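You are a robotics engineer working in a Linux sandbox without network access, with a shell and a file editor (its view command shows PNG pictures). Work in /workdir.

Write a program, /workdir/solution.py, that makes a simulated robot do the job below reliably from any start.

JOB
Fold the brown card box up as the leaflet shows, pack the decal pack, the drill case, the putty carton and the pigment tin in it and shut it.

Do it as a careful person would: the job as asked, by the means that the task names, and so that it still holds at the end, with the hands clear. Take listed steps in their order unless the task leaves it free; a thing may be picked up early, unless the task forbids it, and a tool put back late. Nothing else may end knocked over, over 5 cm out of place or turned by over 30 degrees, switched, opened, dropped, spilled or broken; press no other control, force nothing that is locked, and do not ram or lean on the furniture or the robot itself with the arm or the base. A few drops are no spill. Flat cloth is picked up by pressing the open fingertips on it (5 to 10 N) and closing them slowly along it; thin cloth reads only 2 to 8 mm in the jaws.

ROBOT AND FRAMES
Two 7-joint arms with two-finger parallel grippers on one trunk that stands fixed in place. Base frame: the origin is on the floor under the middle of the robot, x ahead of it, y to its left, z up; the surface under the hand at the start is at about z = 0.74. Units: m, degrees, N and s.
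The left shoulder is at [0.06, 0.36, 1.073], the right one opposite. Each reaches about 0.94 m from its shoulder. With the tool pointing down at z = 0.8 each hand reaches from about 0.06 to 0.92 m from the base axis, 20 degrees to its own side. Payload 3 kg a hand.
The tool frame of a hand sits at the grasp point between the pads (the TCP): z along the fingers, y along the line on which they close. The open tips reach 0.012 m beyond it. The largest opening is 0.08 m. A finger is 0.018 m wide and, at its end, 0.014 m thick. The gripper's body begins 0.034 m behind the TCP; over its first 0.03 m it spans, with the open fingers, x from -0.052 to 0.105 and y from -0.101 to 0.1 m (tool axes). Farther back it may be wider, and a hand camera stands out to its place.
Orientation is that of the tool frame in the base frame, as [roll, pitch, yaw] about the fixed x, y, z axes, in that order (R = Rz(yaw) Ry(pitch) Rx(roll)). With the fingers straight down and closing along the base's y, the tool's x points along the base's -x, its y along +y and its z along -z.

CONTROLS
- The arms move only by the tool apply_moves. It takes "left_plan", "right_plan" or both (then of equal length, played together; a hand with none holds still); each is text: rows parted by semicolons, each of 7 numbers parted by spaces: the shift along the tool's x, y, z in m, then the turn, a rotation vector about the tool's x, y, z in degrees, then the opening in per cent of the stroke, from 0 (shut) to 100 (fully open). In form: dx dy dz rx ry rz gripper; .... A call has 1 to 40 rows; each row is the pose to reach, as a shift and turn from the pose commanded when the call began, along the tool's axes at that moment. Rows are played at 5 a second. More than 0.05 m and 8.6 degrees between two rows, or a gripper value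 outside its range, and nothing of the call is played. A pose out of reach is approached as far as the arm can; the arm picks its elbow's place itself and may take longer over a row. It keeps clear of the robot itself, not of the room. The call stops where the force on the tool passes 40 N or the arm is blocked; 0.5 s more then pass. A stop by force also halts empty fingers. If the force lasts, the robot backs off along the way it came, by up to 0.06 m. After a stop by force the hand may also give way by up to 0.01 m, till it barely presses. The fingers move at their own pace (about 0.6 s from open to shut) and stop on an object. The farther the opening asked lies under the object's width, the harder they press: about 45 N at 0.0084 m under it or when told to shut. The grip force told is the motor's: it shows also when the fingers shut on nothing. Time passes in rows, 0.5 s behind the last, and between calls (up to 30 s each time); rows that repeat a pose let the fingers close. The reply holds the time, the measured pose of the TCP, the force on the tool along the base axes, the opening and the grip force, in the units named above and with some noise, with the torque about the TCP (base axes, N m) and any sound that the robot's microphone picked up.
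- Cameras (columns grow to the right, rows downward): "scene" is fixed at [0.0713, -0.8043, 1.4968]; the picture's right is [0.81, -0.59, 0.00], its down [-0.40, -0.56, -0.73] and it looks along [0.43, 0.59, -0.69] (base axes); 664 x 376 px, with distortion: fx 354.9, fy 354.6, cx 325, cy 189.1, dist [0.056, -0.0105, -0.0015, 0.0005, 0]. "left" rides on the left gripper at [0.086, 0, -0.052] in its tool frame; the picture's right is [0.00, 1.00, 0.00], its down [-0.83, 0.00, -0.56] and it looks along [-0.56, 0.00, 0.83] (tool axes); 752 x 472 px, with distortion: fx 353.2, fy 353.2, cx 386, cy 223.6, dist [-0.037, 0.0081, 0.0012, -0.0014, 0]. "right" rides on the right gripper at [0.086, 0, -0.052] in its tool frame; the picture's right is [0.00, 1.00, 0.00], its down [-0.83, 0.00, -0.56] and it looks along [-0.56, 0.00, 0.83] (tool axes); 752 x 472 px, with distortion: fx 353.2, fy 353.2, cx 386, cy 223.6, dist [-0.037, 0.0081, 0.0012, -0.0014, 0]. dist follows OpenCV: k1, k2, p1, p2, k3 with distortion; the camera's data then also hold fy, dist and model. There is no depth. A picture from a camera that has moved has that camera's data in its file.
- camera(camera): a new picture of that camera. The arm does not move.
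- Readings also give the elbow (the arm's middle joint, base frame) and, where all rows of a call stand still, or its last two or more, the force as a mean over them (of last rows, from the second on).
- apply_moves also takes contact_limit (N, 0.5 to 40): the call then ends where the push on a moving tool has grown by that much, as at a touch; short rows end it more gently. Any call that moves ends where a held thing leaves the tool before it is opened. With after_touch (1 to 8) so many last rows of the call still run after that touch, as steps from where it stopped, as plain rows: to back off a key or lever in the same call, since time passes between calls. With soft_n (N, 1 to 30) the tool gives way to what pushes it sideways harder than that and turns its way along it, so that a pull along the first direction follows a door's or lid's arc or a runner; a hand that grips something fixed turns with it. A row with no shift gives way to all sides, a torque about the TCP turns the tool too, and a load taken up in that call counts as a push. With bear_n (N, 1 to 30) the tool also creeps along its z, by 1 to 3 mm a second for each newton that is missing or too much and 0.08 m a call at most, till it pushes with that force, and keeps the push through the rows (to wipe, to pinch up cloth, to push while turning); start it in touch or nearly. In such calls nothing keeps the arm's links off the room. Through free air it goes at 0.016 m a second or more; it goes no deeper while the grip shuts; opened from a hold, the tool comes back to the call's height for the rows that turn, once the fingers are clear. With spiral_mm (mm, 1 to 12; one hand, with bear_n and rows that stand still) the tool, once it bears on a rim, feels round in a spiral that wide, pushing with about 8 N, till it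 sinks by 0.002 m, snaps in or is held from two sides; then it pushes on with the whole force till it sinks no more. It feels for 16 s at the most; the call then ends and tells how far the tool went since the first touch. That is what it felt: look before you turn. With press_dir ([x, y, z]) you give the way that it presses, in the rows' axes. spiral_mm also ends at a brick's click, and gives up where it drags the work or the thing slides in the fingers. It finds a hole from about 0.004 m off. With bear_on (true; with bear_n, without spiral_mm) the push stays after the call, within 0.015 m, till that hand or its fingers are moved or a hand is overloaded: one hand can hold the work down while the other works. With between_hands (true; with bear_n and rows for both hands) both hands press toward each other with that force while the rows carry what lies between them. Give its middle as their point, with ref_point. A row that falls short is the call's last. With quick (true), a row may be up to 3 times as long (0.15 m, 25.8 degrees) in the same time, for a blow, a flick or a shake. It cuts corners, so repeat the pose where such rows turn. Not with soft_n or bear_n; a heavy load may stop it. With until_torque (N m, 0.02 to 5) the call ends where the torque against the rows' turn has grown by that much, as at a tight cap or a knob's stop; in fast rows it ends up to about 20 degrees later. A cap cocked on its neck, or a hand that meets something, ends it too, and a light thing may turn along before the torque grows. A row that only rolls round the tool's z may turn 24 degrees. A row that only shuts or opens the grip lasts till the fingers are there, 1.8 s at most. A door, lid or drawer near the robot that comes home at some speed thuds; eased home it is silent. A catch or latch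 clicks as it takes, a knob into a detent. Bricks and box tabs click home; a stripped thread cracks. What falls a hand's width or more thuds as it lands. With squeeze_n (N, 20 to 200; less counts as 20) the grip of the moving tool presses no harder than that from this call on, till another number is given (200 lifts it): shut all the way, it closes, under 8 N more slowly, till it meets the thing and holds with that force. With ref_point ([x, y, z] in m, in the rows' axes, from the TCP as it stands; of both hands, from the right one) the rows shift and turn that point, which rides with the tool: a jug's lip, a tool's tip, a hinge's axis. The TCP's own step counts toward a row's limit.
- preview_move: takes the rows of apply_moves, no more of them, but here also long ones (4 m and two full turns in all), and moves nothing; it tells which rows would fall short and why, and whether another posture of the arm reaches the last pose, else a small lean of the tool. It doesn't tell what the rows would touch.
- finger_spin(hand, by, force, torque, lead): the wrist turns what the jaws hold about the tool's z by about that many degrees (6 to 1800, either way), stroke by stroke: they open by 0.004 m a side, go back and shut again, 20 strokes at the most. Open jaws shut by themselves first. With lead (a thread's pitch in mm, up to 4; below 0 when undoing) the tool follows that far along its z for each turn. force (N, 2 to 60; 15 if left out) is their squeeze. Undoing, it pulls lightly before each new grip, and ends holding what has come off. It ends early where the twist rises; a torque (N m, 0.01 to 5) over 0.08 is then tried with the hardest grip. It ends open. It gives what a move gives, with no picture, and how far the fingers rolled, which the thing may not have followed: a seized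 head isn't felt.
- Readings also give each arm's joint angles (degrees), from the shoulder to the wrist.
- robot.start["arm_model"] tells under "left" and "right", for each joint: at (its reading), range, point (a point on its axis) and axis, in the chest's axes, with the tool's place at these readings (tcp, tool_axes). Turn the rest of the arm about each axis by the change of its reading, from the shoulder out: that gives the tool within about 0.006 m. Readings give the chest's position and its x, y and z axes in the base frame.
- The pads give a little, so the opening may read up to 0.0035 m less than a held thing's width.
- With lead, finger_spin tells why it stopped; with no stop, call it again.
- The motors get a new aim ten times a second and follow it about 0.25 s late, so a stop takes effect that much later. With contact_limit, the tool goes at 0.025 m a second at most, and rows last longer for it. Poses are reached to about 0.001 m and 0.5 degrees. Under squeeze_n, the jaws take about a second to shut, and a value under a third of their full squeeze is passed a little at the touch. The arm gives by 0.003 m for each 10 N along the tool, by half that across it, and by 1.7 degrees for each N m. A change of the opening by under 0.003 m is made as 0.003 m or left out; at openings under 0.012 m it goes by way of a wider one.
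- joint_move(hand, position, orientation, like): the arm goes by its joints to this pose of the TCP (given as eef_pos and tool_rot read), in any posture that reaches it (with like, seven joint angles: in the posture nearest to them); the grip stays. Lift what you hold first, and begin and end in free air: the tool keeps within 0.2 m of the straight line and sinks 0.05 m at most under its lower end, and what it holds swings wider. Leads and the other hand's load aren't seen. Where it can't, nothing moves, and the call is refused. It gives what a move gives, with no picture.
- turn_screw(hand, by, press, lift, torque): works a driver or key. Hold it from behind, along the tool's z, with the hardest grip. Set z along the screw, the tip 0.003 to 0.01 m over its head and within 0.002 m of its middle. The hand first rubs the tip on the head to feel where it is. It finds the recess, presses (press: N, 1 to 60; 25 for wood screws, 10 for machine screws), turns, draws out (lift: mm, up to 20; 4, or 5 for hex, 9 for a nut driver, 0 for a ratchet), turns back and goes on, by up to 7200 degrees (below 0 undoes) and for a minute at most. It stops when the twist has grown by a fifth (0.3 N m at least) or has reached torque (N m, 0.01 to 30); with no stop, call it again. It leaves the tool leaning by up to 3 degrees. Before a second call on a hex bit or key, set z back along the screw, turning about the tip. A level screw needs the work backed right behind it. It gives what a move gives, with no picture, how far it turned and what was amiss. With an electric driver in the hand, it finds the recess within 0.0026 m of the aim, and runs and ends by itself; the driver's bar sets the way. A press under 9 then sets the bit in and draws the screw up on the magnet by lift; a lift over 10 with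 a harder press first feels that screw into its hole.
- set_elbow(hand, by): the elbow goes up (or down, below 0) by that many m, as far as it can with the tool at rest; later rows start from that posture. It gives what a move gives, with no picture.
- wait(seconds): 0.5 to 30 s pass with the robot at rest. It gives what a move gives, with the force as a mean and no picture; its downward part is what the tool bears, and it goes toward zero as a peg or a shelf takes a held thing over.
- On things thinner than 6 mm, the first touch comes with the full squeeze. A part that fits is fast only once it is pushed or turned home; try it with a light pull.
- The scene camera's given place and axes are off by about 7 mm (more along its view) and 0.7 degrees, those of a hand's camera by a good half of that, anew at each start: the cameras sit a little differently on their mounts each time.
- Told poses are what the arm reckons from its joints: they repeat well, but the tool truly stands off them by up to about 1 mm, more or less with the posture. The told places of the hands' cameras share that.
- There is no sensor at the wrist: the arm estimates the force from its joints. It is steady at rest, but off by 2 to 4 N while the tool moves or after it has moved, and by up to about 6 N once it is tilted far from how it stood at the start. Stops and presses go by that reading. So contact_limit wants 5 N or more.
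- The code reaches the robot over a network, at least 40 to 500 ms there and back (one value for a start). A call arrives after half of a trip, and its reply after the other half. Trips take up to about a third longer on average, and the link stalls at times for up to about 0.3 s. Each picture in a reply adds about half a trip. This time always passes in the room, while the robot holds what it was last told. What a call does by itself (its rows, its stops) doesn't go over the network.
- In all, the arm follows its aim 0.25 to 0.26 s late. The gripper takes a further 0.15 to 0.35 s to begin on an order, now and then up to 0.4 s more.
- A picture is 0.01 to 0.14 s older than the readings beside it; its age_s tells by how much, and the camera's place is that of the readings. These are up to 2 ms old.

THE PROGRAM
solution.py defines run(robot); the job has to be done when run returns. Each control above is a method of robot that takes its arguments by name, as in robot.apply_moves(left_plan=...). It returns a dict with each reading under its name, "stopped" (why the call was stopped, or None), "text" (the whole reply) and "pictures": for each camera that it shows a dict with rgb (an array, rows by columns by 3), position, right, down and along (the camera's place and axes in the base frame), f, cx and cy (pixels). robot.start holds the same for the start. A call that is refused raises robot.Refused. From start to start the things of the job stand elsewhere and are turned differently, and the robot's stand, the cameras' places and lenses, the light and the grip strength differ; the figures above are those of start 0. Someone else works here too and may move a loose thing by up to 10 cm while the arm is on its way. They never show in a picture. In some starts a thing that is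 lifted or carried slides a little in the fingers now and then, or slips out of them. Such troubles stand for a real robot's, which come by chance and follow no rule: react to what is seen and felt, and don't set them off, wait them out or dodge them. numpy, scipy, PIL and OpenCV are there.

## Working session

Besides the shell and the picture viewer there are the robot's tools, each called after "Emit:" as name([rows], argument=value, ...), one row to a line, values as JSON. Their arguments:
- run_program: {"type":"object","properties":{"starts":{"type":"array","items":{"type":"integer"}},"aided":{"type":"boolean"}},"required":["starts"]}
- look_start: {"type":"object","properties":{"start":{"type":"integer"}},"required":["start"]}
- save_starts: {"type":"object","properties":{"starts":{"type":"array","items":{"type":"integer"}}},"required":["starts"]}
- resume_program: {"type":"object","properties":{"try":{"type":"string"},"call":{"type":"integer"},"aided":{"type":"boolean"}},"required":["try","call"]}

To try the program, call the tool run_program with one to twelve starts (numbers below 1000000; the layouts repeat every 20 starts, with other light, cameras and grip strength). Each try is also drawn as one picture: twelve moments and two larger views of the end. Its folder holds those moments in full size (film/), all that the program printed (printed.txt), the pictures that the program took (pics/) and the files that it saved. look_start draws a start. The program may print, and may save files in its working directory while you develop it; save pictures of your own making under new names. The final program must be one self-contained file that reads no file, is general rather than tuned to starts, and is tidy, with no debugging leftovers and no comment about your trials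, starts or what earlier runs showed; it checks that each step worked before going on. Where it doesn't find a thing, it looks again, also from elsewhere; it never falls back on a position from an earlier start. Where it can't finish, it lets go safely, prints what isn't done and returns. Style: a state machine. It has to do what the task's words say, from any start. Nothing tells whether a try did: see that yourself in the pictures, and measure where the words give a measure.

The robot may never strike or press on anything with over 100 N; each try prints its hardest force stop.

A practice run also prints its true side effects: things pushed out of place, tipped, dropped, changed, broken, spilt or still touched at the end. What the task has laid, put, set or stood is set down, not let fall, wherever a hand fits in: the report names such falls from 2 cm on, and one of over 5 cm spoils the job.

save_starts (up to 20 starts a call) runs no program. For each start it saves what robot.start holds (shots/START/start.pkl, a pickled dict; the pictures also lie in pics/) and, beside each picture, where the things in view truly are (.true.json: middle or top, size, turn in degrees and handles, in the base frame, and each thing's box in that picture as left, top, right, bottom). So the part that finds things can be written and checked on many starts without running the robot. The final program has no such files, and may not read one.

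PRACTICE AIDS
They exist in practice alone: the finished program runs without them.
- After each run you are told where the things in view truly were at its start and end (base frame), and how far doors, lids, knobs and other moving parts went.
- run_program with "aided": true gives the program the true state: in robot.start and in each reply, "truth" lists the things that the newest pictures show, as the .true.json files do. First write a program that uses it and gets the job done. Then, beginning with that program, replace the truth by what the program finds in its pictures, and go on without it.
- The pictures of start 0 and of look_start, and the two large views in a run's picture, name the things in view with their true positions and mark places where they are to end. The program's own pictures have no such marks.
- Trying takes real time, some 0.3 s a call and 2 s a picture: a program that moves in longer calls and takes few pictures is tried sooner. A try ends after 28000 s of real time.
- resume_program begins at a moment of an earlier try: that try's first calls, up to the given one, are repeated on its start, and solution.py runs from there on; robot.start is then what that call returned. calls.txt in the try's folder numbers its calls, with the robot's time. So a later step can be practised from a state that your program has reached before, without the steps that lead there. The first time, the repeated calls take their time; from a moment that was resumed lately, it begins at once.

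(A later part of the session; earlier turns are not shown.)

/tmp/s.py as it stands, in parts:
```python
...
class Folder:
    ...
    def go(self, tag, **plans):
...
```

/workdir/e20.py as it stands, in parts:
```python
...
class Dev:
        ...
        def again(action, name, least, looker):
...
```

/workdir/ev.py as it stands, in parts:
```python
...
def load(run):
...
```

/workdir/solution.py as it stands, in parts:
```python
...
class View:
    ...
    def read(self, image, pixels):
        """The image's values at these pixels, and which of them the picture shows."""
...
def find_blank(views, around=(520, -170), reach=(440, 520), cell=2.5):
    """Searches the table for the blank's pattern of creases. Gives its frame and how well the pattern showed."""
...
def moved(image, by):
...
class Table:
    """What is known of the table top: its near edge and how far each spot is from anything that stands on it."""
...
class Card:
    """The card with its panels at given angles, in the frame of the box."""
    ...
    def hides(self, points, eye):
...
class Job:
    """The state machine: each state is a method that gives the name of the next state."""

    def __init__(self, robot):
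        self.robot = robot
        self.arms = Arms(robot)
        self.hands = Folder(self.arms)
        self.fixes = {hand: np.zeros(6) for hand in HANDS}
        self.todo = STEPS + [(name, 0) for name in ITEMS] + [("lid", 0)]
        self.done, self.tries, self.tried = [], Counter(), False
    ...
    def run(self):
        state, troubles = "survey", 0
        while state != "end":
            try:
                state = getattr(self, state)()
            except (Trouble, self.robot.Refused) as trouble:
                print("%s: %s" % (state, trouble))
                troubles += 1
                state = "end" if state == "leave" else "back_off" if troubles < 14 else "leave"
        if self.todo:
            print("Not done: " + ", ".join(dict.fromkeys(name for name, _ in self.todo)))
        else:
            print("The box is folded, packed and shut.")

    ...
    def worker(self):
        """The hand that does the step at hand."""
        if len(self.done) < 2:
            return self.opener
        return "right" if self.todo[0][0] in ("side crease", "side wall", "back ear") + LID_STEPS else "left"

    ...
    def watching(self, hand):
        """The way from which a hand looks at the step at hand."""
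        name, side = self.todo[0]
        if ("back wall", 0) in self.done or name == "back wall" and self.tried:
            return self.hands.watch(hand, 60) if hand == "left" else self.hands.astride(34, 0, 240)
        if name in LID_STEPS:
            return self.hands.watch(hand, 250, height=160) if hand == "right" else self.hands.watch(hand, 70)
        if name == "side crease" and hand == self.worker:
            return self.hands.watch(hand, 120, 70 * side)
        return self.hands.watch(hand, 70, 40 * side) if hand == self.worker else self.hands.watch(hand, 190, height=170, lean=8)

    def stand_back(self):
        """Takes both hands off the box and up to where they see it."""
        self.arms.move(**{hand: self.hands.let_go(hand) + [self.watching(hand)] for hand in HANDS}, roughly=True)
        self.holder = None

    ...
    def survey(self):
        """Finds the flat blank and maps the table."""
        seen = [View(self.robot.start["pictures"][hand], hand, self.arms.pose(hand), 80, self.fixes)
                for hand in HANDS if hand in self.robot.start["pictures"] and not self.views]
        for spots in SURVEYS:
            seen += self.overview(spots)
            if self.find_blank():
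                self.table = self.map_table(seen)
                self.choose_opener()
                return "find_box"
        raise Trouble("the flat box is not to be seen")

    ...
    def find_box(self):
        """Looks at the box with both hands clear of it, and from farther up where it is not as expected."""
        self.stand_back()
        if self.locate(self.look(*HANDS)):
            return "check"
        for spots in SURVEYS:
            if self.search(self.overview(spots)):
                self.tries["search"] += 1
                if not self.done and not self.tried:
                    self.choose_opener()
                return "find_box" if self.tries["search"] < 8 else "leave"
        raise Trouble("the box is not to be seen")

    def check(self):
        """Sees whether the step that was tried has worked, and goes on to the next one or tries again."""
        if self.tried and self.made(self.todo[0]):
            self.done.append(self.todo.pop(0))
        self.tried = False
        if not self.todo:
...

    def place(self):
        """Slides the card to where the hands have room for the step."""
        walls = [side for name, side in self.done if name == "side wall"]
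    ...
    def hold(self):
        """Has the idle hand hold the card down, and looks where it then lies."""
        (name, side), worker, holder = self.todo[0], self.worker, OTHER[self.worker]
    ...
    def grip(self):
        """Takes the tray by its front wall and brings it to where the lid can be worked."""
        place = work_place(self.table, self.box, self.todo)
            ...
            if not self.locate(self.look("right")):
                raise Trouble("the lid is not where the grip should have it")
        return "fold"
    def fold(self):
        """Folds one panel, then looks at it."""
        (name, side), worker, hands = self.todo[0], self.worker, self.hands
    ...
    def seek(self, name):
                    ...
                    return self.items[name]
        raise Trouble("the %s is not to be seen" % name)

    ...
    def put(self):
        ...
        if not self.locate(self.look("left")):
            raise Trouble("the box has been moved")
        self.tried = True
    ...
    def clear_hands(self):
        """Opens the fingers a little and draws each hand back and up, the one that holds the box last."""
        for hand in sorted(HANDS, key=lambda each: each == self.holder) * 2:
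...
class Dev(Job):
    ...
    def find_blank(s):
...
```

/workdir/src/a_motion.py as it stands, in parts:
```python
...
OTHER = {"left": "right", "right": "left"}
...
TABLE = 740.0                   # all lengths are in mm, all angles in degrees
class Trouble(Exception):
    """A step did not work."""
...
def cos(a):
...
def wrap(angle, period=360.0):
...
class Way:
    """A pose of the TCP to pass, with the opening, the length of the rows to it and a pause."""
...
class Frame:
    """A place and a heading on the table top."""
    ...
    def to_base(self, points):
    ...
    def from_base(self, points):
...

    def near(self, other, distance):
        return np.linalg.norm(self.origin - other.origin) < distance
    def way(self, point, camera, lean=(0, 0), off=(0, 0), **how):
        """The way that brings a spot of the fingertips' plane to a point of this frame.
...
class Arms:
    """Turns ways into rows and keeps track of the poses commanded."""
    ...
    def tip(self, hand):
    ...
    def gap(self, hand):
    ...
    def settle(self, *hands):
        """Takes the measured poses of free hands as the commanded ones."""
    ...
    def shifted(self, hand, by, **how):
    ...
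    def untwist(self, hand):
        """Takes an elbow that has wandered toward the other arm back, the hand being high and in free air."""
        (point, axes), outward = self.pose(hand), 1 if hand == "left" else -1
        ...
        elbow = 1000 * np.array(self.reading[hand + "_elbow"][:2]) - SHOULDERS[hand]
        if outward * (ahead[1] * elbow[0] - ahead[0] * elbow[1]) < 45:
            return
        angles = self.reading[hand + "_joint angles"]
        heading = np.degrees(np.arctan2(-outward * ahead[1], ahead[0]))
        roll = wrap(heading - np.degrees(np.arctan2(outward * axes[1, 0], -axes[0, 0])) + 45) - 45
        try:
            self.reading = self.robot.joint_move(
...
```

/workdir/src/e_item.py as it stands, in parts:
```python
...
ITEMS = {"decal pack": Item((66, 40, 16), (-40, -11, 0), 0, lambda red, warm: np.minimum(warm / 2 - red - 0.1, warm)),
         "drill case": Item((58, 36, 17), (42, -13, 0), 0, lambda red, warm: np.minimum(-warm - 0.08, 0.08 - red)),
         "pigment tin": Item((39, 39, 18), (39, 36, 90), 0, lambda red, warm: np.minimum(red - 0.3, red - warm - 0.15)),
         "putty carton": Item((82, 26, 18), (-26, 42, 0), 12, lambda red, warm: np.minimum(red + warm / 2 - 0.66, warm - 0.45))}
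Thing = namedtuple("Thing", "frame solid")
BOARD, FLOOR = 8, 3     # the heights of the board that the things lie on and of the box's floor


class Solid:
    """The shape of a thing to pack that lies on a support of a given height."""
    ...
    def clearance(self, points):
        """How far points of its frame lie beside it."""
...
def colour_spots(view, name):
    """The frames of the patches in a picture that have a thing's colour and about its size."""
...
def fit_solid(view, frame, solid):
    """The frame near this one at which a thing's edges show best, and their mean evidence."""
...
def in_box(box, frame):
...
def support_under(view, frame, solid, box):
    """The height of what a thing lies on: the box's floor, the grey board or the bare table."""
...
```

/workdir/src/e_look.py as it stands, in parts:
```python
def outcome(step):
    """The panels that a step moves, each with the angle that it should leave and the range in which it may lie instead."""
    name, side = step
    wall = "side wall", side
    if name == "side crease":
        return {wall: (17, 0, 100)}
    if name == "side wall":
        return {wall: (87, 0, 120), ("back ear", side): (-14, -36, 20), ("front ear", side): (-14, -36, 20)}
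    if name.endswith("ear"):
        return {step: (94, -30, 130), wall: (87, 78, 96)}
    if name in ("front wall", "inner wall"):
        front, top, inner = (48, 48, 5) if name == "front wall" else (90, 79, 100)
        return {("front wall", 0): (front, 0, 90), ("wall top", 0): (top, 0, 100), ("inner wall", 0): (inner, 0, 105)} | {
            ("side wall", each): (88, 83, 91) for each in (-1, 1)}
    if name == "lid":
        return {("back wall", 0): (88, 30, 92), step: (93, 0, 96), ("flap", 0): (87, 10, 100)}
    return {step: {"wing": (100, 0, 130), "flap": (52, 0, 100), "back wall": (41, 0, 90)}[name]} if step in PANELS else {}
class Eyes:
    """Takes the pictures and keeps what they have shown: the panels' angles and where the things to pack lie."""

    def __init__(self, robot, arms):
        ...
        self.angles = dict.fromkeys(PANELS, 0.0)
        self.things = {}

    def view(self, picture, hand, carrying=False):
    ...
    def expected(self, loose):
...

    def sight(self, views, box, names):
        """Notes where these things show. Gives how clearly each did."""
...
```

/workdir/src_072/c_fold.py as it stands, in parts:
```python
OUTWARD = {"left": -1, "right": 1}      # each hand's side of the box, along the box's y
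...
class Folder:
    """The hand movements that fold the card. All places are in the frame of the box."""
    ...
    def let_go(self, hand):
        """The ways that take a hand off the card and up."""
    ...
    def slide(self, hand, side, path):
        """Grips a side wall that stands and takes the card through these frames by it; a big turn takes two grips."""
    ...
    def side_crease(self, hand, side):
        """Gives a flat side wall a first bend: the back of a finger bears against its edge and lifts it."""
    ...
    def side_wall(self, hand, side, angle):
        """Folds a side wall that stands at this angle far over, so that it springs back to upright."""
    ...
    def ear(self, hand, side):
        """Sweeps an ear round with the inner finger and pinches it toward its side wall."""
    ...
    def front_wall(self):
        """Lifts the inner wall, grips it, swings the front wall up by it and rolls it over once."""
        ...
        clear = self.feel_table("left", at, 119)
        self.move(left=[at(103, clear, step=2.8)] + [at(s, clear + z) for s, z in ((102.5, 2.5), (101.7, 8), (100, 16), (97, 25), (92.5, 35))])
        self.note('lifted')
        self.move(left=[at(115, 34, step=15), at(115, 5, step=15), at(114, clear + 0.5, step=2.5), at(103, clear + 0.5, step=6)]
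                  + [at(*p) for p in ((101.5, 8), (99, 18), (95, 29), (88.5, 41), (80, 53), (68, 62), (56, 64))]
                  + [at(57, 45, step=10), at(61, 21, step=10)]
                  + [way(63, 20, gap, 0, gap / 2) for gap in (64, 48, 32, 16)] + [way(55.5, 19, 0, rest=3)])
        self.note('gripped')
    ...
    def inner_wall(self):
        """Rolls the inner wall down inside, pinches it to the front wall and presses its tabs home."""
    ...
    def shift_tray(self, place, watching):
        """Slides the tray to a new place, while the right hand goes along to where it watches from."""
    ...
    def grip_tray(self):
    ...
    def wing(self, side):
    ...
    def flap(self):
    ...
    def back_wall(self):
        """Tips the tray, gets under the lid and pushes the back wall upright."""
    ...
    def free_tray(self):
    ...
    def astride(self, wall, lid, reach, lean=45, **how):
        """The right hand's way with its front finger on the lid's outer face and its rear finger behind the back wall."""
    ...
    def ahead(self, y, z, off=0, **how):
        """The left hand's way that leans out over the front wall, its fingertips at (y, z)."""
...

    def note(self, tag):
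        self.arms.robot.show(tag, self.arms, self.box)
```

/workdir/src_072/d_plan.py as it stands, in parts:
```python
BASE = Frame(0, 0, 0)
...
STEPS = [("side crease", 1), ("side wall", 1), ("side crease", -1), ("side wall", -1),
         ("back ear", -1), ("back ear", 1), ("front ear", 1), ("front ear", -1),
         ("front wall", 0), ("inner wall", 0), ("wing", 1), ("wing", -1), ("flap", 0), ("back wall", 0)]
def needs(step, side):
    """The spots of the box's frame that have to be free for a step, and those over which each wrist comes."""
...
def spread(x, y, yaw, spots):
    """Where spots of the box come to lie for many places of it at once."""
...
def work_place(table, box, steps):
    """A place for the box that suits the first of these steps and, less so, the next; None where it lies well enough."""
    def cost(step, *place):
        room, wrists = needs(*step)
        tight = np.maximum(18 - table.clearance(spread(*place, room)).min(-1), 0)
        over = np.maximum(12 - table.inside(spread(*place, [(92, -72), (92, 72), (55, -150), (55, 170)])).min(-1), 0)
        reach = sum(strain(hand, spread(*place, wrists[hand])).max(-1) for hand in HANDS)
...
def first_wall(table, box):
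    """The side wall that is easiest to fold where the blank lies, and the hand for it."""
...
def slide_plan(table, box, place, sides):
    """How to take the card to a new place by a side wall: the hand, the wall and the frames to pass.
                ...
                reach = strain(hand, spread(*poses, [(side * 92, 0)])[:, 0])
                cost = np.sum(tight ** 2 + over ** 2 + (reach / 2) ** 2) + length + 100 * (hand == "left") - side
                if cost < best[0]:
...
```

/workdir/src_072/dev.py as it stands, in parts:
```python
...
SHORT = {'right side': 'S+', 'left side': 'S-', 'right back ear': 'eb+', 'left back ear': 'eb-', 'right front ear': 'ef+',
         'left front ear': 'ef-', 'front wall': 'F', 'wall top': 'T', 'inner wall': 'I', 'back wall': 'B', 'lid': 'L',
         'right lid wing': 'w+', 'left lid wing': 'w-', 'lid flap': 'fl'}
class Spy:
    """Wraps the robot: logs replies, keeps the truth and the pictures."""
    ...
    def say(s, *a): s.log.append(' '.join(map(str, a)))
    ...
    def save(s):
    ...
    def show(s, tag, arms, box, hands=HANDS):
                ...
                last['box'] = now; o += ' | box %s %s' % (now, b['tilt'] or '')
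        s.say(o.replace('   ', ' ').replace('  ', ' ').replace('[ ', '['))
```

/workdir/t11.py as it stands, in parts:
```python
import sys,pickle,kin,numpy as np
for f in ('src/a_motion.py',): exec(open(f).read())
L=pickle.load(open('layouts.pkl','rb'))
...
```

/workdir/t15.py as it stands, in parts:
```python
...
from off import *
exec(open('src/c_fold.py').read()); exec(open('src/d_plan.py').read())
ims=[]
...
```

```bash
cd /workdir; python - <<'E'
def sub(f,*pairs):
    s=open(f).read()
    for a,b in pairs:
        assert a in s,(f,a[:60]); s=s.replace(a,b)
    open(f,'w').write(s)
sub('src/a_motion.py',
('''        """Takes an elbow that has wandered toward the other arm back, the hand being high and in free air."""''',
 '''        """Unwinds a shoulder or takes back an elbow that has wandered inward, the hand being high and in free air."""'''),
('''        if outward * (ahead[1] * elbow[0] - ahead[0] * elbow[1]) < 45:
            return
        angles = self.reading[hand + "_joint angles"]
''','''        angles = self.reading[hand + "_joint angles"]
        if outward * (ahead[1] * elbow[0] - ahead[0] * elbow[1]) < 45 and abs(angles[2]) < 32:
            return
'''))
sub('src/c_fold.py',
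('''        self.move(left=[at(103, clear, step=2.8)] + [at(s, clear + z) for s, z in ((102.5, 2.5), (101.7, 8), (100, 16), (97, 25), (92.5, 35))])''',
 '''        self.move(left=[at(103, clear, step=2.8)]
                  + [at(s, clear + z) for s, z in ((102.5, 2.5), (101.7, 8), (100, 16), (97, 25), (92.5, 35), (86, 44))])'''),
('at(115, 34, step=15)','at(115, 42, step=15)'),('way(55.5, 19, 0, rest=3)','way(54.5, 19, 0, rest=3)'),
('''    def note(self, tag):''','''    def press_lid(self):
        """Pushes the lid's front edge, and with it the flap, all the way down."""
        def at(z, **how):
            return self.box.way((0, -42, z), (0, -1), gap=50, **how)

        self.move(left=[at(110), at(72, step=15), at(50, step=3, rest=2)])
        self.note('pressed')
        self.move(left=[at(60, step=5), at(120)])

    # Packing. A grip is a frame with the TCP over its origin and the hand's camera toward its x.

    def take(self, grip, height, width, slack):
        """Grips a thing with the fingertips at this height and lifts it."""
        def at(z, **how):
            return grip.way((0, 0, z), (1, 0), **how)

        self.move(left=[at(110, gap=width + slack), at(height + 22), at(height + 14, step=8)])
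        self.move(left=[at(height, step=4)], contact_limit=12)
        self.move(left=[at(height, gap=0)], squeeze_n=30)
        self.note('taken')
        if not min(width, 18) - 4 < self.arms.gap("left") < width + 3:
            raise Trouble("nothing of the right width is in the fingers")
        self.move(left=[at(height + 14, step=7), at(100, step=25)], carrying=True)

    def set_down(self, grip, height):
        """Lowers the held thing till the fingertips are at this height or it touches down, and lets go of it."""
        def at(z, **how):
            return grip.way((0, 0, z), (1, 0), **how)

        self.move(left=[at(110, step=35), at(64, step=25)], carrying=True)
        try:
            self.move(left=[at(height, step=5)], carrying=True, contact_limit=15)
        except Trouble:
            if self.arms.tip("left")[2] > TABLE + height + 9:
                raise
        self.note('set')
        self.move(left=[self.arms.shifted("left", (0, 0, 0), gap=min(80, self.arms.gap("left") + 8.5), rest=1),
                        at(64, step=20), at(130)], squeeze_n=200)

    def note(self, tag):'''))
sub('src/d_plan.py',
('''spread(*place, [(92, -72), (92, 72), (55, -150), (55, 170)])''','''spread(*place, borne)'''),
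('''        room, wrists = needs(*step)
''','''        room, wrists = needs(*step)
        borne = [(60, -72), (60, 72), (50, -150), (50, 170)] + [(step[1] * 140, 55)] * (step[0] == "side crease")
'''),
('''                cost = np.sum(tight ** 2 + over ** 2 + (reach / 2) ** 2) + length + 100 * (hand == "left") - side''',
 '''                body = np.maximum(-table.clearance(spread(*poses, [(side * 190, 0)])[:, 0]), 0) * (side * cos(yaws) < 0)
                cost = np.sum(tight ** 2 + over ** 2 + body ** 2 + (reach / 2) ** 2) + length + 100 * (hand == "left") - side'''))
sub('src/e_look.py',
('''    if name == "lid":
''','''    if name == "lid press":
        return {("back wall", 0): (88, 80, 92), ("lid", 0): (94, 60, 96)}
    if name == "lid":
'''),
("        self.things = {}\n","        self.things, self.store = {}, None      # store: about the middle of the board\n"))
s=open('src/e_look.py').read(); a=s.index("    def sight(")
s=s[:a]+'''    def sight(self, views, box, table):
        """Notes where the things to pack show in these pictures. Gives the names of those that do."""
        def possible(view, frame):
            hidden = card.hides(box.from_base([frame.to_base((0, 0, 21))]), box.from_base(view.eye))[0]
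            return not hidden and (self.store is None or frame.near(self.store, 190) or table.clearance(frame.origin[None])[0] > 0)

        card, seen = Card(self.angles), []
        for name in ITEMS:
            known = [self.things[name].frame] if name in self.things else []
            found = [(*fit_solid(view, frame, Solid(name, FLOOR if in_box(box, frame) else BOARD)), view) for view in views
                     for frame in colour_spots(view, name) + known if possible(view, frame)]
            frame, score, view = max(found, key=lambda each: each[1], default=(None, 0, None))
            if score > (0.4 if known and frame and not frame.near(known[0], 25) else 0.24):
                solid = Solid(name, support_under(view, frame, Solid(name, BOARD), box))
                self.things[name] = Thing(fit_solid(view, frame, solid)[0], solid)
                seen.append(name)
            if self.store is None and len(self.things) > 1:
                self.store = Frame(*np.mean([thing.frame.origin[:2] for thing in self.things.values()], 0), 0)
        return seen
'''
open('src/e_look.py','w').write(s)
sub('src/a_motion.py',('''    def near(self''','''    def beside(self, x, y, yaw=0):
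        """The frame that has this place and heading within this one."""
        return Frame(*self.to_base((x, y, 0))[:2], self.yaw + yaw)

    def near(self'''))
E
cat >> src/e_item.py <<'E'


def room_for(points, others):
    """How far these points keep from the other things."""
    return min([other.solid.clearance(other.frame.from_base(points)).min() for other in others] + [20])


def body_room(frame, solid, others, box):
    """How far a thing at this frame keeps from the others and, in the box, from where the wings and the flap go in."""
    points = frame.to_base(np.vstack([solid.middles + k * solid.alongs for k in (-6.5, 6.5)] + [solid.middles / 2]))
    x, y, _ = box.from_base(points).T
    return min(room_for(points, others), *((79 - np.abs(x).max(), y.min() + 53, 62 - y.max()) if in_box(box, frame) else (20,)))


def finger_room(grip, gap, others, box):
    """How far the fingers, open by gap, keep from the other things and from the walls of the box."""
    tips = grip.to_base([(x, side * (gap / 2 + y), 0) for side in (-1, 1) for x in (-9, 0, 9) for y in (0, 7, 14)])
    x, y, _ = box.from_base(grip.to_base([(x, side * (gap / 2 + 27), 0) for side in (-1, 1) for x in (-10, 10)])).T
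    walls = 91 - np.abs(x).max(), y.min() + 64, (np.where(np.abs(x) > 29, 65, 90) - y).min()
    return min(room_for(tips, others), *(walls if in_box(box, grip) else (20,)))


def handy(frame):
    """The frame, turned by half a turn where that suits the left wrist better."""
    return Frame(frame.x, frame.y, 45 + (frame.yaw - 45) % 180)


def best_grip(thing, others, box):
    """The grip across a thing's width that has most room: that room, the grip, its offset along the thing and the slack."""
    solid, wish = thing.solid, ITEMS[thing.solid.name].grip
    frame, choices = handy(thing.frame), []
    for change, slack in product((0, -1, 1, -2, 2, -3, 3), (12, 7)):
        along = 0 if solid.round else wish + 5 * change
        grip = Frame(frame.x, frame.y, 135 + 25 * change) if solid.round else frame.beside(along, 0)
        room = finger_room(grip, solid.width + slack, others, box)
        choices.append((min(room, 2.5) + slack / 4 - 0.3 * abs(change), room, grip, along, slack))
    return max(choices, key=lambda choice: choice[0])[1:]


def free_spot(thing, others, box, table):
    """The nearest frame on the same support at which the fingers get round a thing both ways, or None."""
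    solid = thing.solid
    for x, y in sorted(product(range(-80, 81, 8), repeat=2), key=np.linalg.norm):
        frame = thing.frame.beside(x, y)
        bare = table.clearance(frame.to_base(solid.middles * 0.6))
        if ((bare.max() < 0 if solid.support == BOARD else bare.min() > 20) and body_room(frame, solid, others, box) > 4
                and finger_room(frame, solid.width + 12, others, box) > 5
                and finger_room(frame.beside(0, 0, 90), solid.length + 10, others, box) > 2):
            return frame
    return None


def free_slot(name, along, others, box):
    """The frame in the box, as near to a thing's own slot as may be, where it and the fingers have room."""
    def cost(x, y, yaw):
        frame = box.beside(x, y, -yaw)
        fingers = finger_room(frame.beside(along, 0), solid.width + 7, others, box)
        tight = max(2.5 - body_room(frame, solid, others, box), 0) + max(1 - fingers, 0)
        return tight ** 2 + np.hypot(x - slot[0], y - slot[1]) / 4 + (yaw != slot[2])

    solid, slot = Solid(name, FLOOR), ITEMS[name].slot
    places = [(slot[0] + x, slot[1] + y, slot[2]) for x, y in product(range(-6, 7), repeat=2)]
    x, y, yaw = min(places + list(product(range(-64, 65, 4), range(-40, 49, 4), (0, 90))), key=lambda place: cost(*place))
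    return box.beside(x, y, -yaw)
E
cat > src/f_job.py <<'E'


LID_STEPS = ("wing", "flap", "back wall")
# The least angles at which panels count as folded.
LEAST = {"side crease": 8, "side wall": 77, "back ear": 72, "front ear": 72, "wing": 72, "flap": 30, "back wall": 25}
# Where the left and the right hand look down on the table from.
SURVEYS = [((555, 170), (555, -230)), ((480, 60), (480, -400)), ((640, 260), (640, -140))]


class Job:
    """The state machine: each state is a method that gives the name of the next state."""

    def __init__(self, robot):
        self.robot = robot
        self.arms = Arms(robot)
        self.hands, self.eyes = Folder(self.arms), Eyes(robot, self.arms)
        self.todo = STEPS + [(name, 0) for name in ITEMS] + [("lid", 0), ("lid press", 0)]
        self.done, self.tries, self.tried = [], Counter(), False
        self.table, self.views = None, []
        self.opener, self.holder, self.clicks = "right", None, 0
        self.load, self.slots = None, {}

    def run(self):
        state, troubles = "survey", 0
        while state != "end":
            try:
                state = getattr(self, state)()
            except (Trouble, self.robot.Refused) as trouble:
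                print("%s: %s" % (state, trouble))
                troubles += 1
                state = "end" if state == "leave" else "back_off" if troubles < 25 else "leave"
        if self.todo:
            print("Not done: " + ", ".join(dict.fromkeys(name for name, _ in self.todo)))
        else:
            print("The box is folded, packed and shut.")

    @property
    def box(self):
        return self.hands.box

    @property
    def worker(self):
        """The hand that does the step at hand."""
        if len(self.done) < 2:
            return self.opener
        return "right" if self.todo[0][0] in ("side crease", "side wall", "back ear") + LID_STEPS else "left"

    def move(self, hand, ways, **options):
        self.arms.move(**{hand: ways}, **options)

    # Looking

    def look(self, *hands):
        for hand in hands:
            if self.arms.tip(hand)[2] > TABLE + 155:
                self.arms.untwist(hand)
        self.arms.settle(*hands)
        self.views = self.eyes.look(*hands, carrying=bool(self.load))
        return self.views

    def locate(self, views, widely=False):
        """Finds the box in these pictures and reads the panels that the last try may have moved."""
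        find = self.eyes.search if widely else self.eyes.locate
        box = find(views, self.box, outcome(self.todo[0]) if self.tried else {})
        self.hands.box = box or self.box
        return bool(box)

    def sight(self):
        return self.eyes.sight(self.views, self.box, self.table)

    def watching(self, hand):
        """The way from which a hand looks at the step at hand."""
        name, side = self.todo[0]
        if ("back wall", 0) in self.done or name == "back wall" and self.tried:
            return self.hands.watch(hand, 60) if hand == "left" else self.hands.astride(34, 0, 240)
        if name in LID_STEPS:
            return self.hands.watch(hand, 250, height=160) if hand == "right" else self.hands.watch(hand, 70)
        if name == "side crease" and hand == self.worker:
            return self.hands.watch(hand, 120, 70 * side)
        return self.hands.watch(hand, 70, 40 * side) if hand == self.worker else self.hands.watch(hand, 190, height=170, lean=8)

    def watch(self, hand):
        """Has one hand look at the box; tells whether it lies about where it did."""
        self.move(hand, [self.watching(hand)], roughly=True)
        return self.locate(self.look(hand))

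    def stand_back(self):
        """Takes both hands off the box and up to where they see it."""
        self.arms.move(**{hand: self.hands.let_go(hand) + [self.watching(hand)] for hand in HANDS}, roughly=True)
        self.holder = None

    def overview(self, spots):
        """Has the left hand, or both, look down from high over these spots."""
        ways = {hand: [self.arms.shifted(hand, (0, 0, max(0, TABLE + 350 - self.arms.aim[hand][0][2]))),
                       BASE.way((*spot, 460), (-1, 0), (34, 0), gap=80, rest=1)] for hand, spot in zip(HANDS, spots)}
        self.arms.move(**ways, roughly=True)
        return self.look(*ways)

    def seek(self, name):
        """Finds a thing to pack and looks at it from close by."""
        lookouts = [spots[:1] for spots in SURVEYS] + [[(self.box.x, self.box.y + 60)], 90, 180, 250]
        for _ in range(12):
            thing = self.eyes.things.get(name)
            if thing:
                over = Frame(thing.frame.x, thing.frame.y, 135) if thing.solid.round else handy(thing.frame)
                self.move("left", [over.way((0, 0, 140), (1, 0), gap=60, rest=1)], roughly=True)
            elif not lookouts:
                break
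            elif isinstance(lookout := lookouts.pop(0), list):
                self.overview(lookout)
            elif self.eyes.store:
                over = Frame(self.eyes.store.x, self.eyes.store.y, lookout)
                self.move("left", [over.way((40, 0, 200), (1, 0), gap=80, rest=1)], roughly=True)
            self.look("left")
            if name not in self.sight():
                self.eyes.things.pop(name, None)
            elif thing and self.eyes.things[name].frame.near(thing.frame, 25):
                return self.eyes.things[name]
        raise Trouble("the %s is not to be seen" % name)

    def made(self, step):
        """Whether the last pictures show a step done."""
        (name, side), angles = step, self.eyes.angles
        front, lid = angles["front wall", 0], angles["back wall", 0] + angles["lid", 0]
        if name in ITEMS:
            if name not in self.slots or name not in self.sight():
                return False
            thing = self.eyes.things[name]
            return thing.frame.near(self.box.beside(*self.slots[name]), 12) and body_room(*thing, [], self.box) > -4
        if name == "front wall":
            return front > 33 and front + angles["wall top", 0] + angles["inner wall", 0] > 78
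        if name == "inner wall":
            return front > 83 and angles["inner wall", 0] > 60 and (self.clicks >= 2 or self.tries[step] > 1)
        if name.startswith("lid"):
            return lid > (155 if name == "lid" else 176)
        return angles[("side wall", side) if name == "side crease" else step] > LEAST[name]

    # The states

    def survey(self):
        """Finds the flat blank and maps the table."""
        seen = [self.eyes.view(self.robot.start["pictures"][hand], hand)
                for hand in HANDS if hand in self.robot.start["pictures"] and not self.views]
        for spots in SURVEYS:
            seen += self.overview(spots)
            self.hands.box, score = max((find_blank([view]) for view in self.views), key=lambda found: found[1])
            if score > 0.6 and self.locate(self.views):
                self.table = Table(seen, self.box)
                self.sight()
                self.choose_opener()
                return "find_box"
        raise Trouble("the flat box is not to be seen")

    def choose_opener(self):
        self.opener, side = first_wall(self.table, self.box)
        self.todo[:4] = [(name, side * each) for name, each in STEPS[:4]]

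    def find_box(self):
        """Looks at the box with both hands clear of it, and from farther up where it is not as expected."""
        self.stand_back()
        if self.locate(self.look(*HANDS)):
            return "check"
        self.tries["search"] += 1
        if not (self.locate(self.views, widely=True) or any(self.locate(self.overview(spots), widely=True) for spots in SURVEYS)):
            raise Trouble("the box is not to be seen")
        if not self.done and not self.tried:
            self.choose_opener()
        return "find_box" if self.tries["search"] < 10 else "leave"

    def check(self):
        """Sees whether the step that was tried has worked, and goes on to the next one or tries again."""
        step = self.todo[0]
        if self.tried and self.made(step):
            self.done.append(self.todo.pop(0))
            if not step[0].startswith("side"):
                self.eyes.angles |= {key: angle for key, (angle, low, high) in outcome(step).items() if high - low > 20}
        elif self.tried and len(self.views) < 2 and step[0] not in ITEMS:
            return "find_box"
        elif self.tried and step[0] in ("inner wall", "lid press") and not self.made(self.done[-1]):
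            self.todo.insert(0, self.done.pop())
        self.tried = False
        if not self.todo:
            return "leave"
        self.tries[self.todo[0]] += 1
        name = self.todo[0][0]
        if self.tries[self.todo[0]] > 7:
            return "leave"
        return "pick" if name in ITEMS else "shut" if name.startswith("lid") else "grip" if name in LID_STEPS else "place"

    def place(self):
        """Slides the card to where the hands have room for the step."""
        walls = [side for name, side in self.done if name == "side wall"]
        place = walls and self.tries["slide", self.todo[0]] < 3 and work_place(self.table, self.box, self.todo)
        if not place:
            return "hold"
        self.tries["slide", self.todo[0]] += 1
        hand, side, path = slide_plan(self.table, self.box, place, walls)
        other = OTHER[hand]
        self.stand_back()
        away = -OUTWARD[other]
        aside = max(away * frame.to_base((side * 92, 0, 0))[1] for frame in path + [self.box]) + 290
        self.move(other, [BASE.way((480, away * aside, 230), (0, away), gap=80)], roughly=True)
        self.hands.slide(hand, side, path)
        self.tries[self.todo[0]] -= 1
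        return "find_box"

    def hold(self):
        """Has the idle hand hold the card down, and looks where it then lies."""
        (name, side), worker, holder = self.todo[0], self.worker, OTHER[self.worker]
        if self.holder == worker:
            self.stand_back()
            if not self.locate(self.look(*HANDS)):
                return "find_box"
        if self.holder != holder:
            self.hands.hold(holder, *((side * (22 if self.done else -30), 59, 23, 28) if name == "side crease" else (0, 150, 15, 26)
                                      if name in ("side wall", "back ear") else (0, 205, 15, 21)))
            self.holder = holder
            if not self.watch(worker):
                return "find_box"
        return "fold"

    def grip(self):
        """Takes the tray by its front wall and brings it to where the lid can be worked."""
        place = work_place(self.table, self.box, self.todo)
        if self.holder != "left" or place:
            if self.holder != "left":
                self.hands.grip_tray()
                self.holder = "left"
            self.move("right", self.hands.let_go("right") + [self.watching("right")], roughly=True)
            if place:
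                self.hands.shift_tray(place, self.watching)
            if not self.locate(self.look("right")):
                raise Trouble("the lid is not where the grip should have it")
        return "fold"

    def fold(self):
        """Folds one panel, then looks at it."""
        (name, side), worker, hands = self.todo[0], self.worker, self.hands
        self.tried = True
        if name == "side crease":
            hands.side_crease(worker, side)
        elif name == "side wall":
            hands.side_wall(worker, side, self.eyes.angles["side wall", side])
        elif name.endswith("ear"):
            hands.ear(worker, side)
        elif name == "front wall":
            hands.front_wall()
        elif name == "inner wall":
            self.clicks += hands.inner_wall()
        elif name == "wing":
            hands.wing(side)
        elif name == "flap":
            hands.flap()
        else:
            hands.back_wall()
            hands.free_tray()
        return "check" if name not in ("side crease", "side wall", "back wall") and self.watch(worker) else "find_box"

    def pick(self):
        """Grips a thing and lifts it. One that lies too close to another is first moved aside."""
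        name = self.todo[0][0]
        thing = self.seek(name)
        solid, others = thing.solid, [other for other in self.eyes.things.values() if other is not thing]
        room, grip, along, slack = best_grip(thing, others, self.box)
        height = solid.support + solid.height - 8
        if in_box(self.box, thing.frame) and (room < -1 or self.made(self.todo[0])):
            self.done.append(self.todo.pop(0))
            return "find_box"
        spot = room < 0.5 and solid.length < 70 and free_spot(thing, others, self.box, self.table)
        if spot:
            grip = handy(thing.frame.beside(0, 0, 90))
            self.load = Load(Frame(spot.x, spot.y, grip.yaw), height, 0)
            self.hands.take(grip, height, solid.length, 10)
            self.eyes.things[name] = Thing(spot, solid)
            self.unload()
            return "check"
        self.load = Load(grip, height, along)
        self.hands.take(grip, height, solid.width, slack)
        return "put"

    def put(self):
        """Carries the thing over the box, makes sure that this is still there, and sets the thing down in it."""
        name, before = self.todo[0][0], self.box
        others = [thing for each, thing in self.eyes.things.items() if each != name and in_box(self.box, thing.frame)]
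        slot = free_slot(name, self.load.along, others, self.box)
        grip = slot.beside(self.load.along, 0)
        self.move("left", [grip.way((0, 0, 130), (1, 0), step=35, rest=1)], carrying=True)
        if not self.locate(self.look("left")) or not self.box.near(before, 7):
            raise Trouble("the box has been moved")
        self.hands.box = before
        self.slots[name], self.tried = before.from_base(slot.origin)[:2], True
        self.hands.set_down(grip, FLOOR + ITEMS[name].size[2] - 8)
        self.eyes.things[name], self.load = Thing(slot, Solid(name, FLOOR)), None
        return "check" if self.watch("left") else "find_box"

    def shut(self):
        """Brings the lid over and tucks its flap in, or presses it home."""
        if self.todo[0][0] == "lid":
            self.hands.shut()
        else:
            self.hands.press_lid()
        return "find_box"

    def unload(self):
        """Sets what the left hand holds down where it came from or was meant to go."""
        load, self.load = self.load, None
        if load and self.arms.gap("left") > 10 and self.arms.reading["left_finger_force"] > 8:
            self.arms.settle("left")
            self.move("left", [self.arms.shifted("left", (0, 0, TABLE + 120 - self.arms.tip("left")[2]), step=15)], carrying=True)
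            self.hands.set_down(load.grip, load.height)

    def clear_hands(self):
        """Opens the fingers a little and draws each hand back and up, the one that holds the box last."""
        crowded = "other arm" in self.arms.heard
        self.unload()
        for hand in sorted(HANDS, key=lambda each: each == self.holder) * 2:
            self.arms.settle(hand)
            point, axes = self.arms.aim[hand]
            if point[2] < TABLE + 120:
                toward = (self.arms.tip(OTHER[hand]) - point) * (1, 1, 0)
                back = np.array([0, 0, 1]) if axes[:, 2] @ toward < 0 else -axes[:, 2]
                slack = 30 if self.todo and self.todo[0][0] == "front wall" else 12
                self.move(hand, [Way(point, axes, min(80, self.arms.gap(hand) + slack), rest=2), Way(point + 20 * back, axes, step=7),
                                 Way(point + 80 * back, axes, step=20)], roughly=True, squeeze_n=200)
        self.holder = None
        if crowded:
            self.arms.move(**{hand: [self.arms.shifted(hand, (0, -100 * OUTWARD[hand], 0), step=25)] for hand in HANDS}, roughly=True)

    def back_off(self):
        self.clear_hands()
        return "find_box" if self.table else "survey"

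    def leave(self):
        self.clear_hands()
        return "end"
E
python - <<'E'
s=open('/workdir/src/f_job.py').read()
s=s.replace('''presses it home."""
''','''presses it home."""
        self.tried = True
''')
open('/workdir/src/f_job.py','w').write(s)
s=open('/workdir/src/e_item.py').read()
s=s.replace('Thing = namedtuple("Thing", "frame solid")\n','Thing = namedtuple("Thing", "frame solid")\nLoad = namedtuple("Load", "grip height along")\n')
open('/workdir/src/e_item.py','w').write(s)
E
cat > e27.py <<'E'


LR = {1: 'right ', -1: 'left ', 0: ''}
STOP = ''


def hinge_name(k):
    return {'side wall': LR[k[1]] + 'side', 'wing': LR[k[1]] + 'lid wing', 'flap': 'lid flap'}.get(k[0], LR[k[1]] + k[0])


class Dev(Job):
    """The job with a log; the truth is only logged."""

    def __init__(s, robot):
        s.spy = Spy(robot); Job.__init__(s, s.spy)
        for name in ('survey', 'find_box', 'place', 'hold', 'grip', 'fold', 'pick', 'put', 'shut', 'back_off', 'leave'):
            def wrapped(name=name):
                s.spy.tag = '%s %s' % (name, s.todo[:1]); s.spy.done = list(s.done)
                if s.todo and s.todo[0][0] == STOP: return 'end'
                if name in ('fold', 'pick', 'shut', 'back_off', 'leave'): s.spy.say('==', s.spy.tag, s.box and np.int32([s.box.x, s.box.y, s.box.yaw]))
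                try: return getattr(Job, name)(s)
                except Trouble as e: s.spy.say('!!', e); s.box and s.hands.note('trouble'); raise
            setattr(s, name, wrapped)

    def look(s, *hands):
        s.spy.box, s.spy.tried, s.spy.fixes = s.box and (s.box.x, s.box.y, s.box.yaw), s.tried, dict(s.eyes.fixes)
        before = [list(s.arms.reading[h + '_joint angles']) for h in hands]; views = Job.look(s, *hands)
        for h, q in zip(hands, before):
            if abs(q[2] - s.arms.reading[h + '_joint angles'][2]) > 3: s.spy.say('untwist', h, np.int32(q), np.int32(s.arms.reading[h + '_joint angles']))
        return views

    def locate(s, views, widely=False):
        ok = Job.locate(s, views, widely); s.hands.note(s.spy.tag.split()[0] + ' seen' * ok + ' !!LOST' * (not ok))
        bad = ['%s %.0f/%.0f' % (SHORT[hinge_name(k)], s.eyes.angles[k], s.spy.T[hinge_name(k)]['now']) for k in (outcome(s.todo[0]) if s.tried else ())
               if hinge_name(k) in s.spy.seen and abs(s.eyes.angles[k] - s.spy.T[hinge_name(k)]['now']) > 4]
        if bad: s.spy.say('  misread', *bad)
        return ok

    def made(s, step):
        ok = Job.made(s, step)
        if not ok: s.spy.say('!! not made', step, s.clicks, {SHORT[hinge_name(k)]: round(s.eyes.angles[k]) for k in outcome(step)})
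        return ok

    def sight(s):
        seen = Job.sight(s); o = ''
        for n in seen:
            if n in s.spy.T:
                t, e = s.spy.T[n], s.eyes.things[n]
                o += ' %s%s%.0f z%d/%.0f' % (n[:3], e.frame.from_base(1000 * np.array(t['centre']))[:2].round(), 0 if e.solid.round else wrap(t['yaw'] - e.frame.yaw, 180), e.solid.support, 1000 * t['foot_top_z'][0] - 740)
        s.spy.say('  sight', o.replace('.', '') or seen); return seen


def run(robot):
    d = Dev(robot)
    try: d.run()
    finally: d.spy.save()
E
python - <<'E'
s=open('/workdir/src/dev.py').read()
s=s.replace("        s.say(o.replace(","""        if 'box leaflet' in s.T:
            now = 1000 * np.array(s.T['box leaflet']['centre'][:2])
            if np.abs(now - last.setdefault('leaf', now)).max() > 2: o += ' !!LEAFLET %s' % (now - last['leaf']); last['leaf'] = now
        s.say(o.replace(""")
open('/workdir/src/dev.py','w').write(s)
E
ls src; ./mk.sh e27.py; python -m pyflakes solution.py 2>/dev/null; cat mock.py | head -50
```

```text
a_motion.py
b_view.py
c_fold.py
d_plan.py
dev.py
e_card.py
e_item.py
e_look.py
f_job.py
import sys,pickle,numpy as np,kin
from scipy.spatial.transform import Rotation as Rot
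class Mock:
    class Refused(Exception): pass
    def __init__(s,start,box=None,quiet=False):
        d=pickle.load(open(f'shots/{start}/start.pkl','rb')); s.d=d; s.quiet=quiet
        s.truth=[t for t in pickle.load(open('layouts.pkl','rb'))[start].values() if not t['name'].startswith('brown card box ')]
        if box:
            for t in s.truth:
                if t['name']=='brown card box': t['centre']=[box[0]/1000,box[1]/1000,.741]; t['yaw']=box[2]
        s.q={h:np.array(d[h+'_joint angles']) for h in('left','right')}
        s.p={h:(np.array(d[h+'_eef_pos']),Rot.from_euler('xyz',d[h+'_tool_rot'],degrees=True).as_matrix()) for h in s.q}
        s.g={h:.08 for h in s.q}; s.open=dict(s.g); s.t=0; s.n=0; s.log=[]; s.cloud=[]; s.S={h:kin.spheres(h,s.q[h],.08) for h in s.q}
        s.start=s.reply(); s.start['pictures']=d['pictures']
    def reply(s):
        r=dict(stopped=None,text='',time_s=s.t,truth=s.truth)
        for h in s.q:
            r[h+'_eef_pos']=s.p[h][0]; r[h+'_tool_rot']=Rot.from_matrix(s.p[h][1]).as_euler('xyz',degrees=True)
            z=(s.p[h][0]+.012*s.p[h][1][:,2])[2]*1000-740
            r[h+'_finger_gap']=s.g[h] or (s.open[h]-.013 if s.open[h]>.037 and z>15.5 and z<18.5 and s.t>250 else .009 if z>33 else .003); r[h+'_ft_force']=np.array([0,0,max(0,3-z)/.38]); r[h+'_joint angles']=s.q[h]; r[h+'_finger_force']=0
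        return r
    def camera(s,camera):
        s.t+=.3; s.n+=1; p,R=s.p[camera]; pic=dict(s.d['pictures'][camera])
        pic.update(position=p+R@[.086,0,-.052],right=R@[0,1,0],down=R@[-.83,0,-.56],along=R@[-.56,0,.83])
        return dict(pictures={camera:pic},truth=s.truth,text='')
    def wait(s,seconds): s.t+=seconds+.3; s.n+=1; return s.reply()
    def apply_moves(s,**a):
        s.n+=1
        rows={h:np.array([[float(v) for v in r.split()] for r in a[h+'_plan'].split(';')]) for h in s.q if h+'_plan' in a}
        p0=dict(s.p); n=len(next(iter(rows.values()))); err=0; hh=lk=9; lim=99
        for i in range(n):
            for h in rows:
                r=rows[h][i]; p=p0[h][0]+p0[h][1]@r[:3]; R=p0[h][1]@Rot.from_rotvec(r[3:6],degrees=True).as_matrix()
                assert np.linalg.norm(p-s.p[h][0])<.0501 and Rot.from_matrix(R.T@s.p[h][1]).magnitude()<np.radians(8.6)
                s.p[h]=(p,R); s.g[h]=r[6]*.0008; s.open[h]=s.g[h] or s.open[h]
                s.q[h],e=kin.ik(h,p,R,s.q[h],it=20); err=max(err,e); s.S[h]=kin.spheres(h,s.q[h],s.g[h]); s.cloud.append((s.n,s.S[h][0]))
                lim=min(lim,(s.q[h]-kin.LO).min(),(kin.HI-s.q[h]).min())
            (A,ta),(B,tb)=s.S['left'],s.S['right']
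            d=np.linalg.norm(A[:,None,:3]-B[None,:,:3],axis=2)-A[:,3,None]-B[None,:,3]
            ha=np.array([t[0]>=6 for t in ta]); hb=np.array([t[0]>=6 for t in tb]); m=ha[:,None]&hb[None]
            hh=min(hh,d[m].min()); lk=min(lk,d[~m].min())
        s.t+=n*.2+.8
        s.log.append((s.n,n,err*1000,hh*1000,lk*1000,lim))
        return s.reply()
def play(start,box,quiet=False):
    import off,glob
    vs=off.load(sorted(glob.glob('runs/063_start%d'%(start+20))+glob.glob('runs/015_start%d'%start))[-1])
    top=[v for v in vs if v.tag and 'survey' in v.tag] or vs[:2]
    table=off.Table(top+off.start_views(start,vs[0].fixes),off.true_frame([v for v in top if v.hand=='right'][0]))
    m=Mock(start,box,quiet); g={}; exec(open('solution.py').read(),g); g['MOCK']=table; m.tags=[]
```

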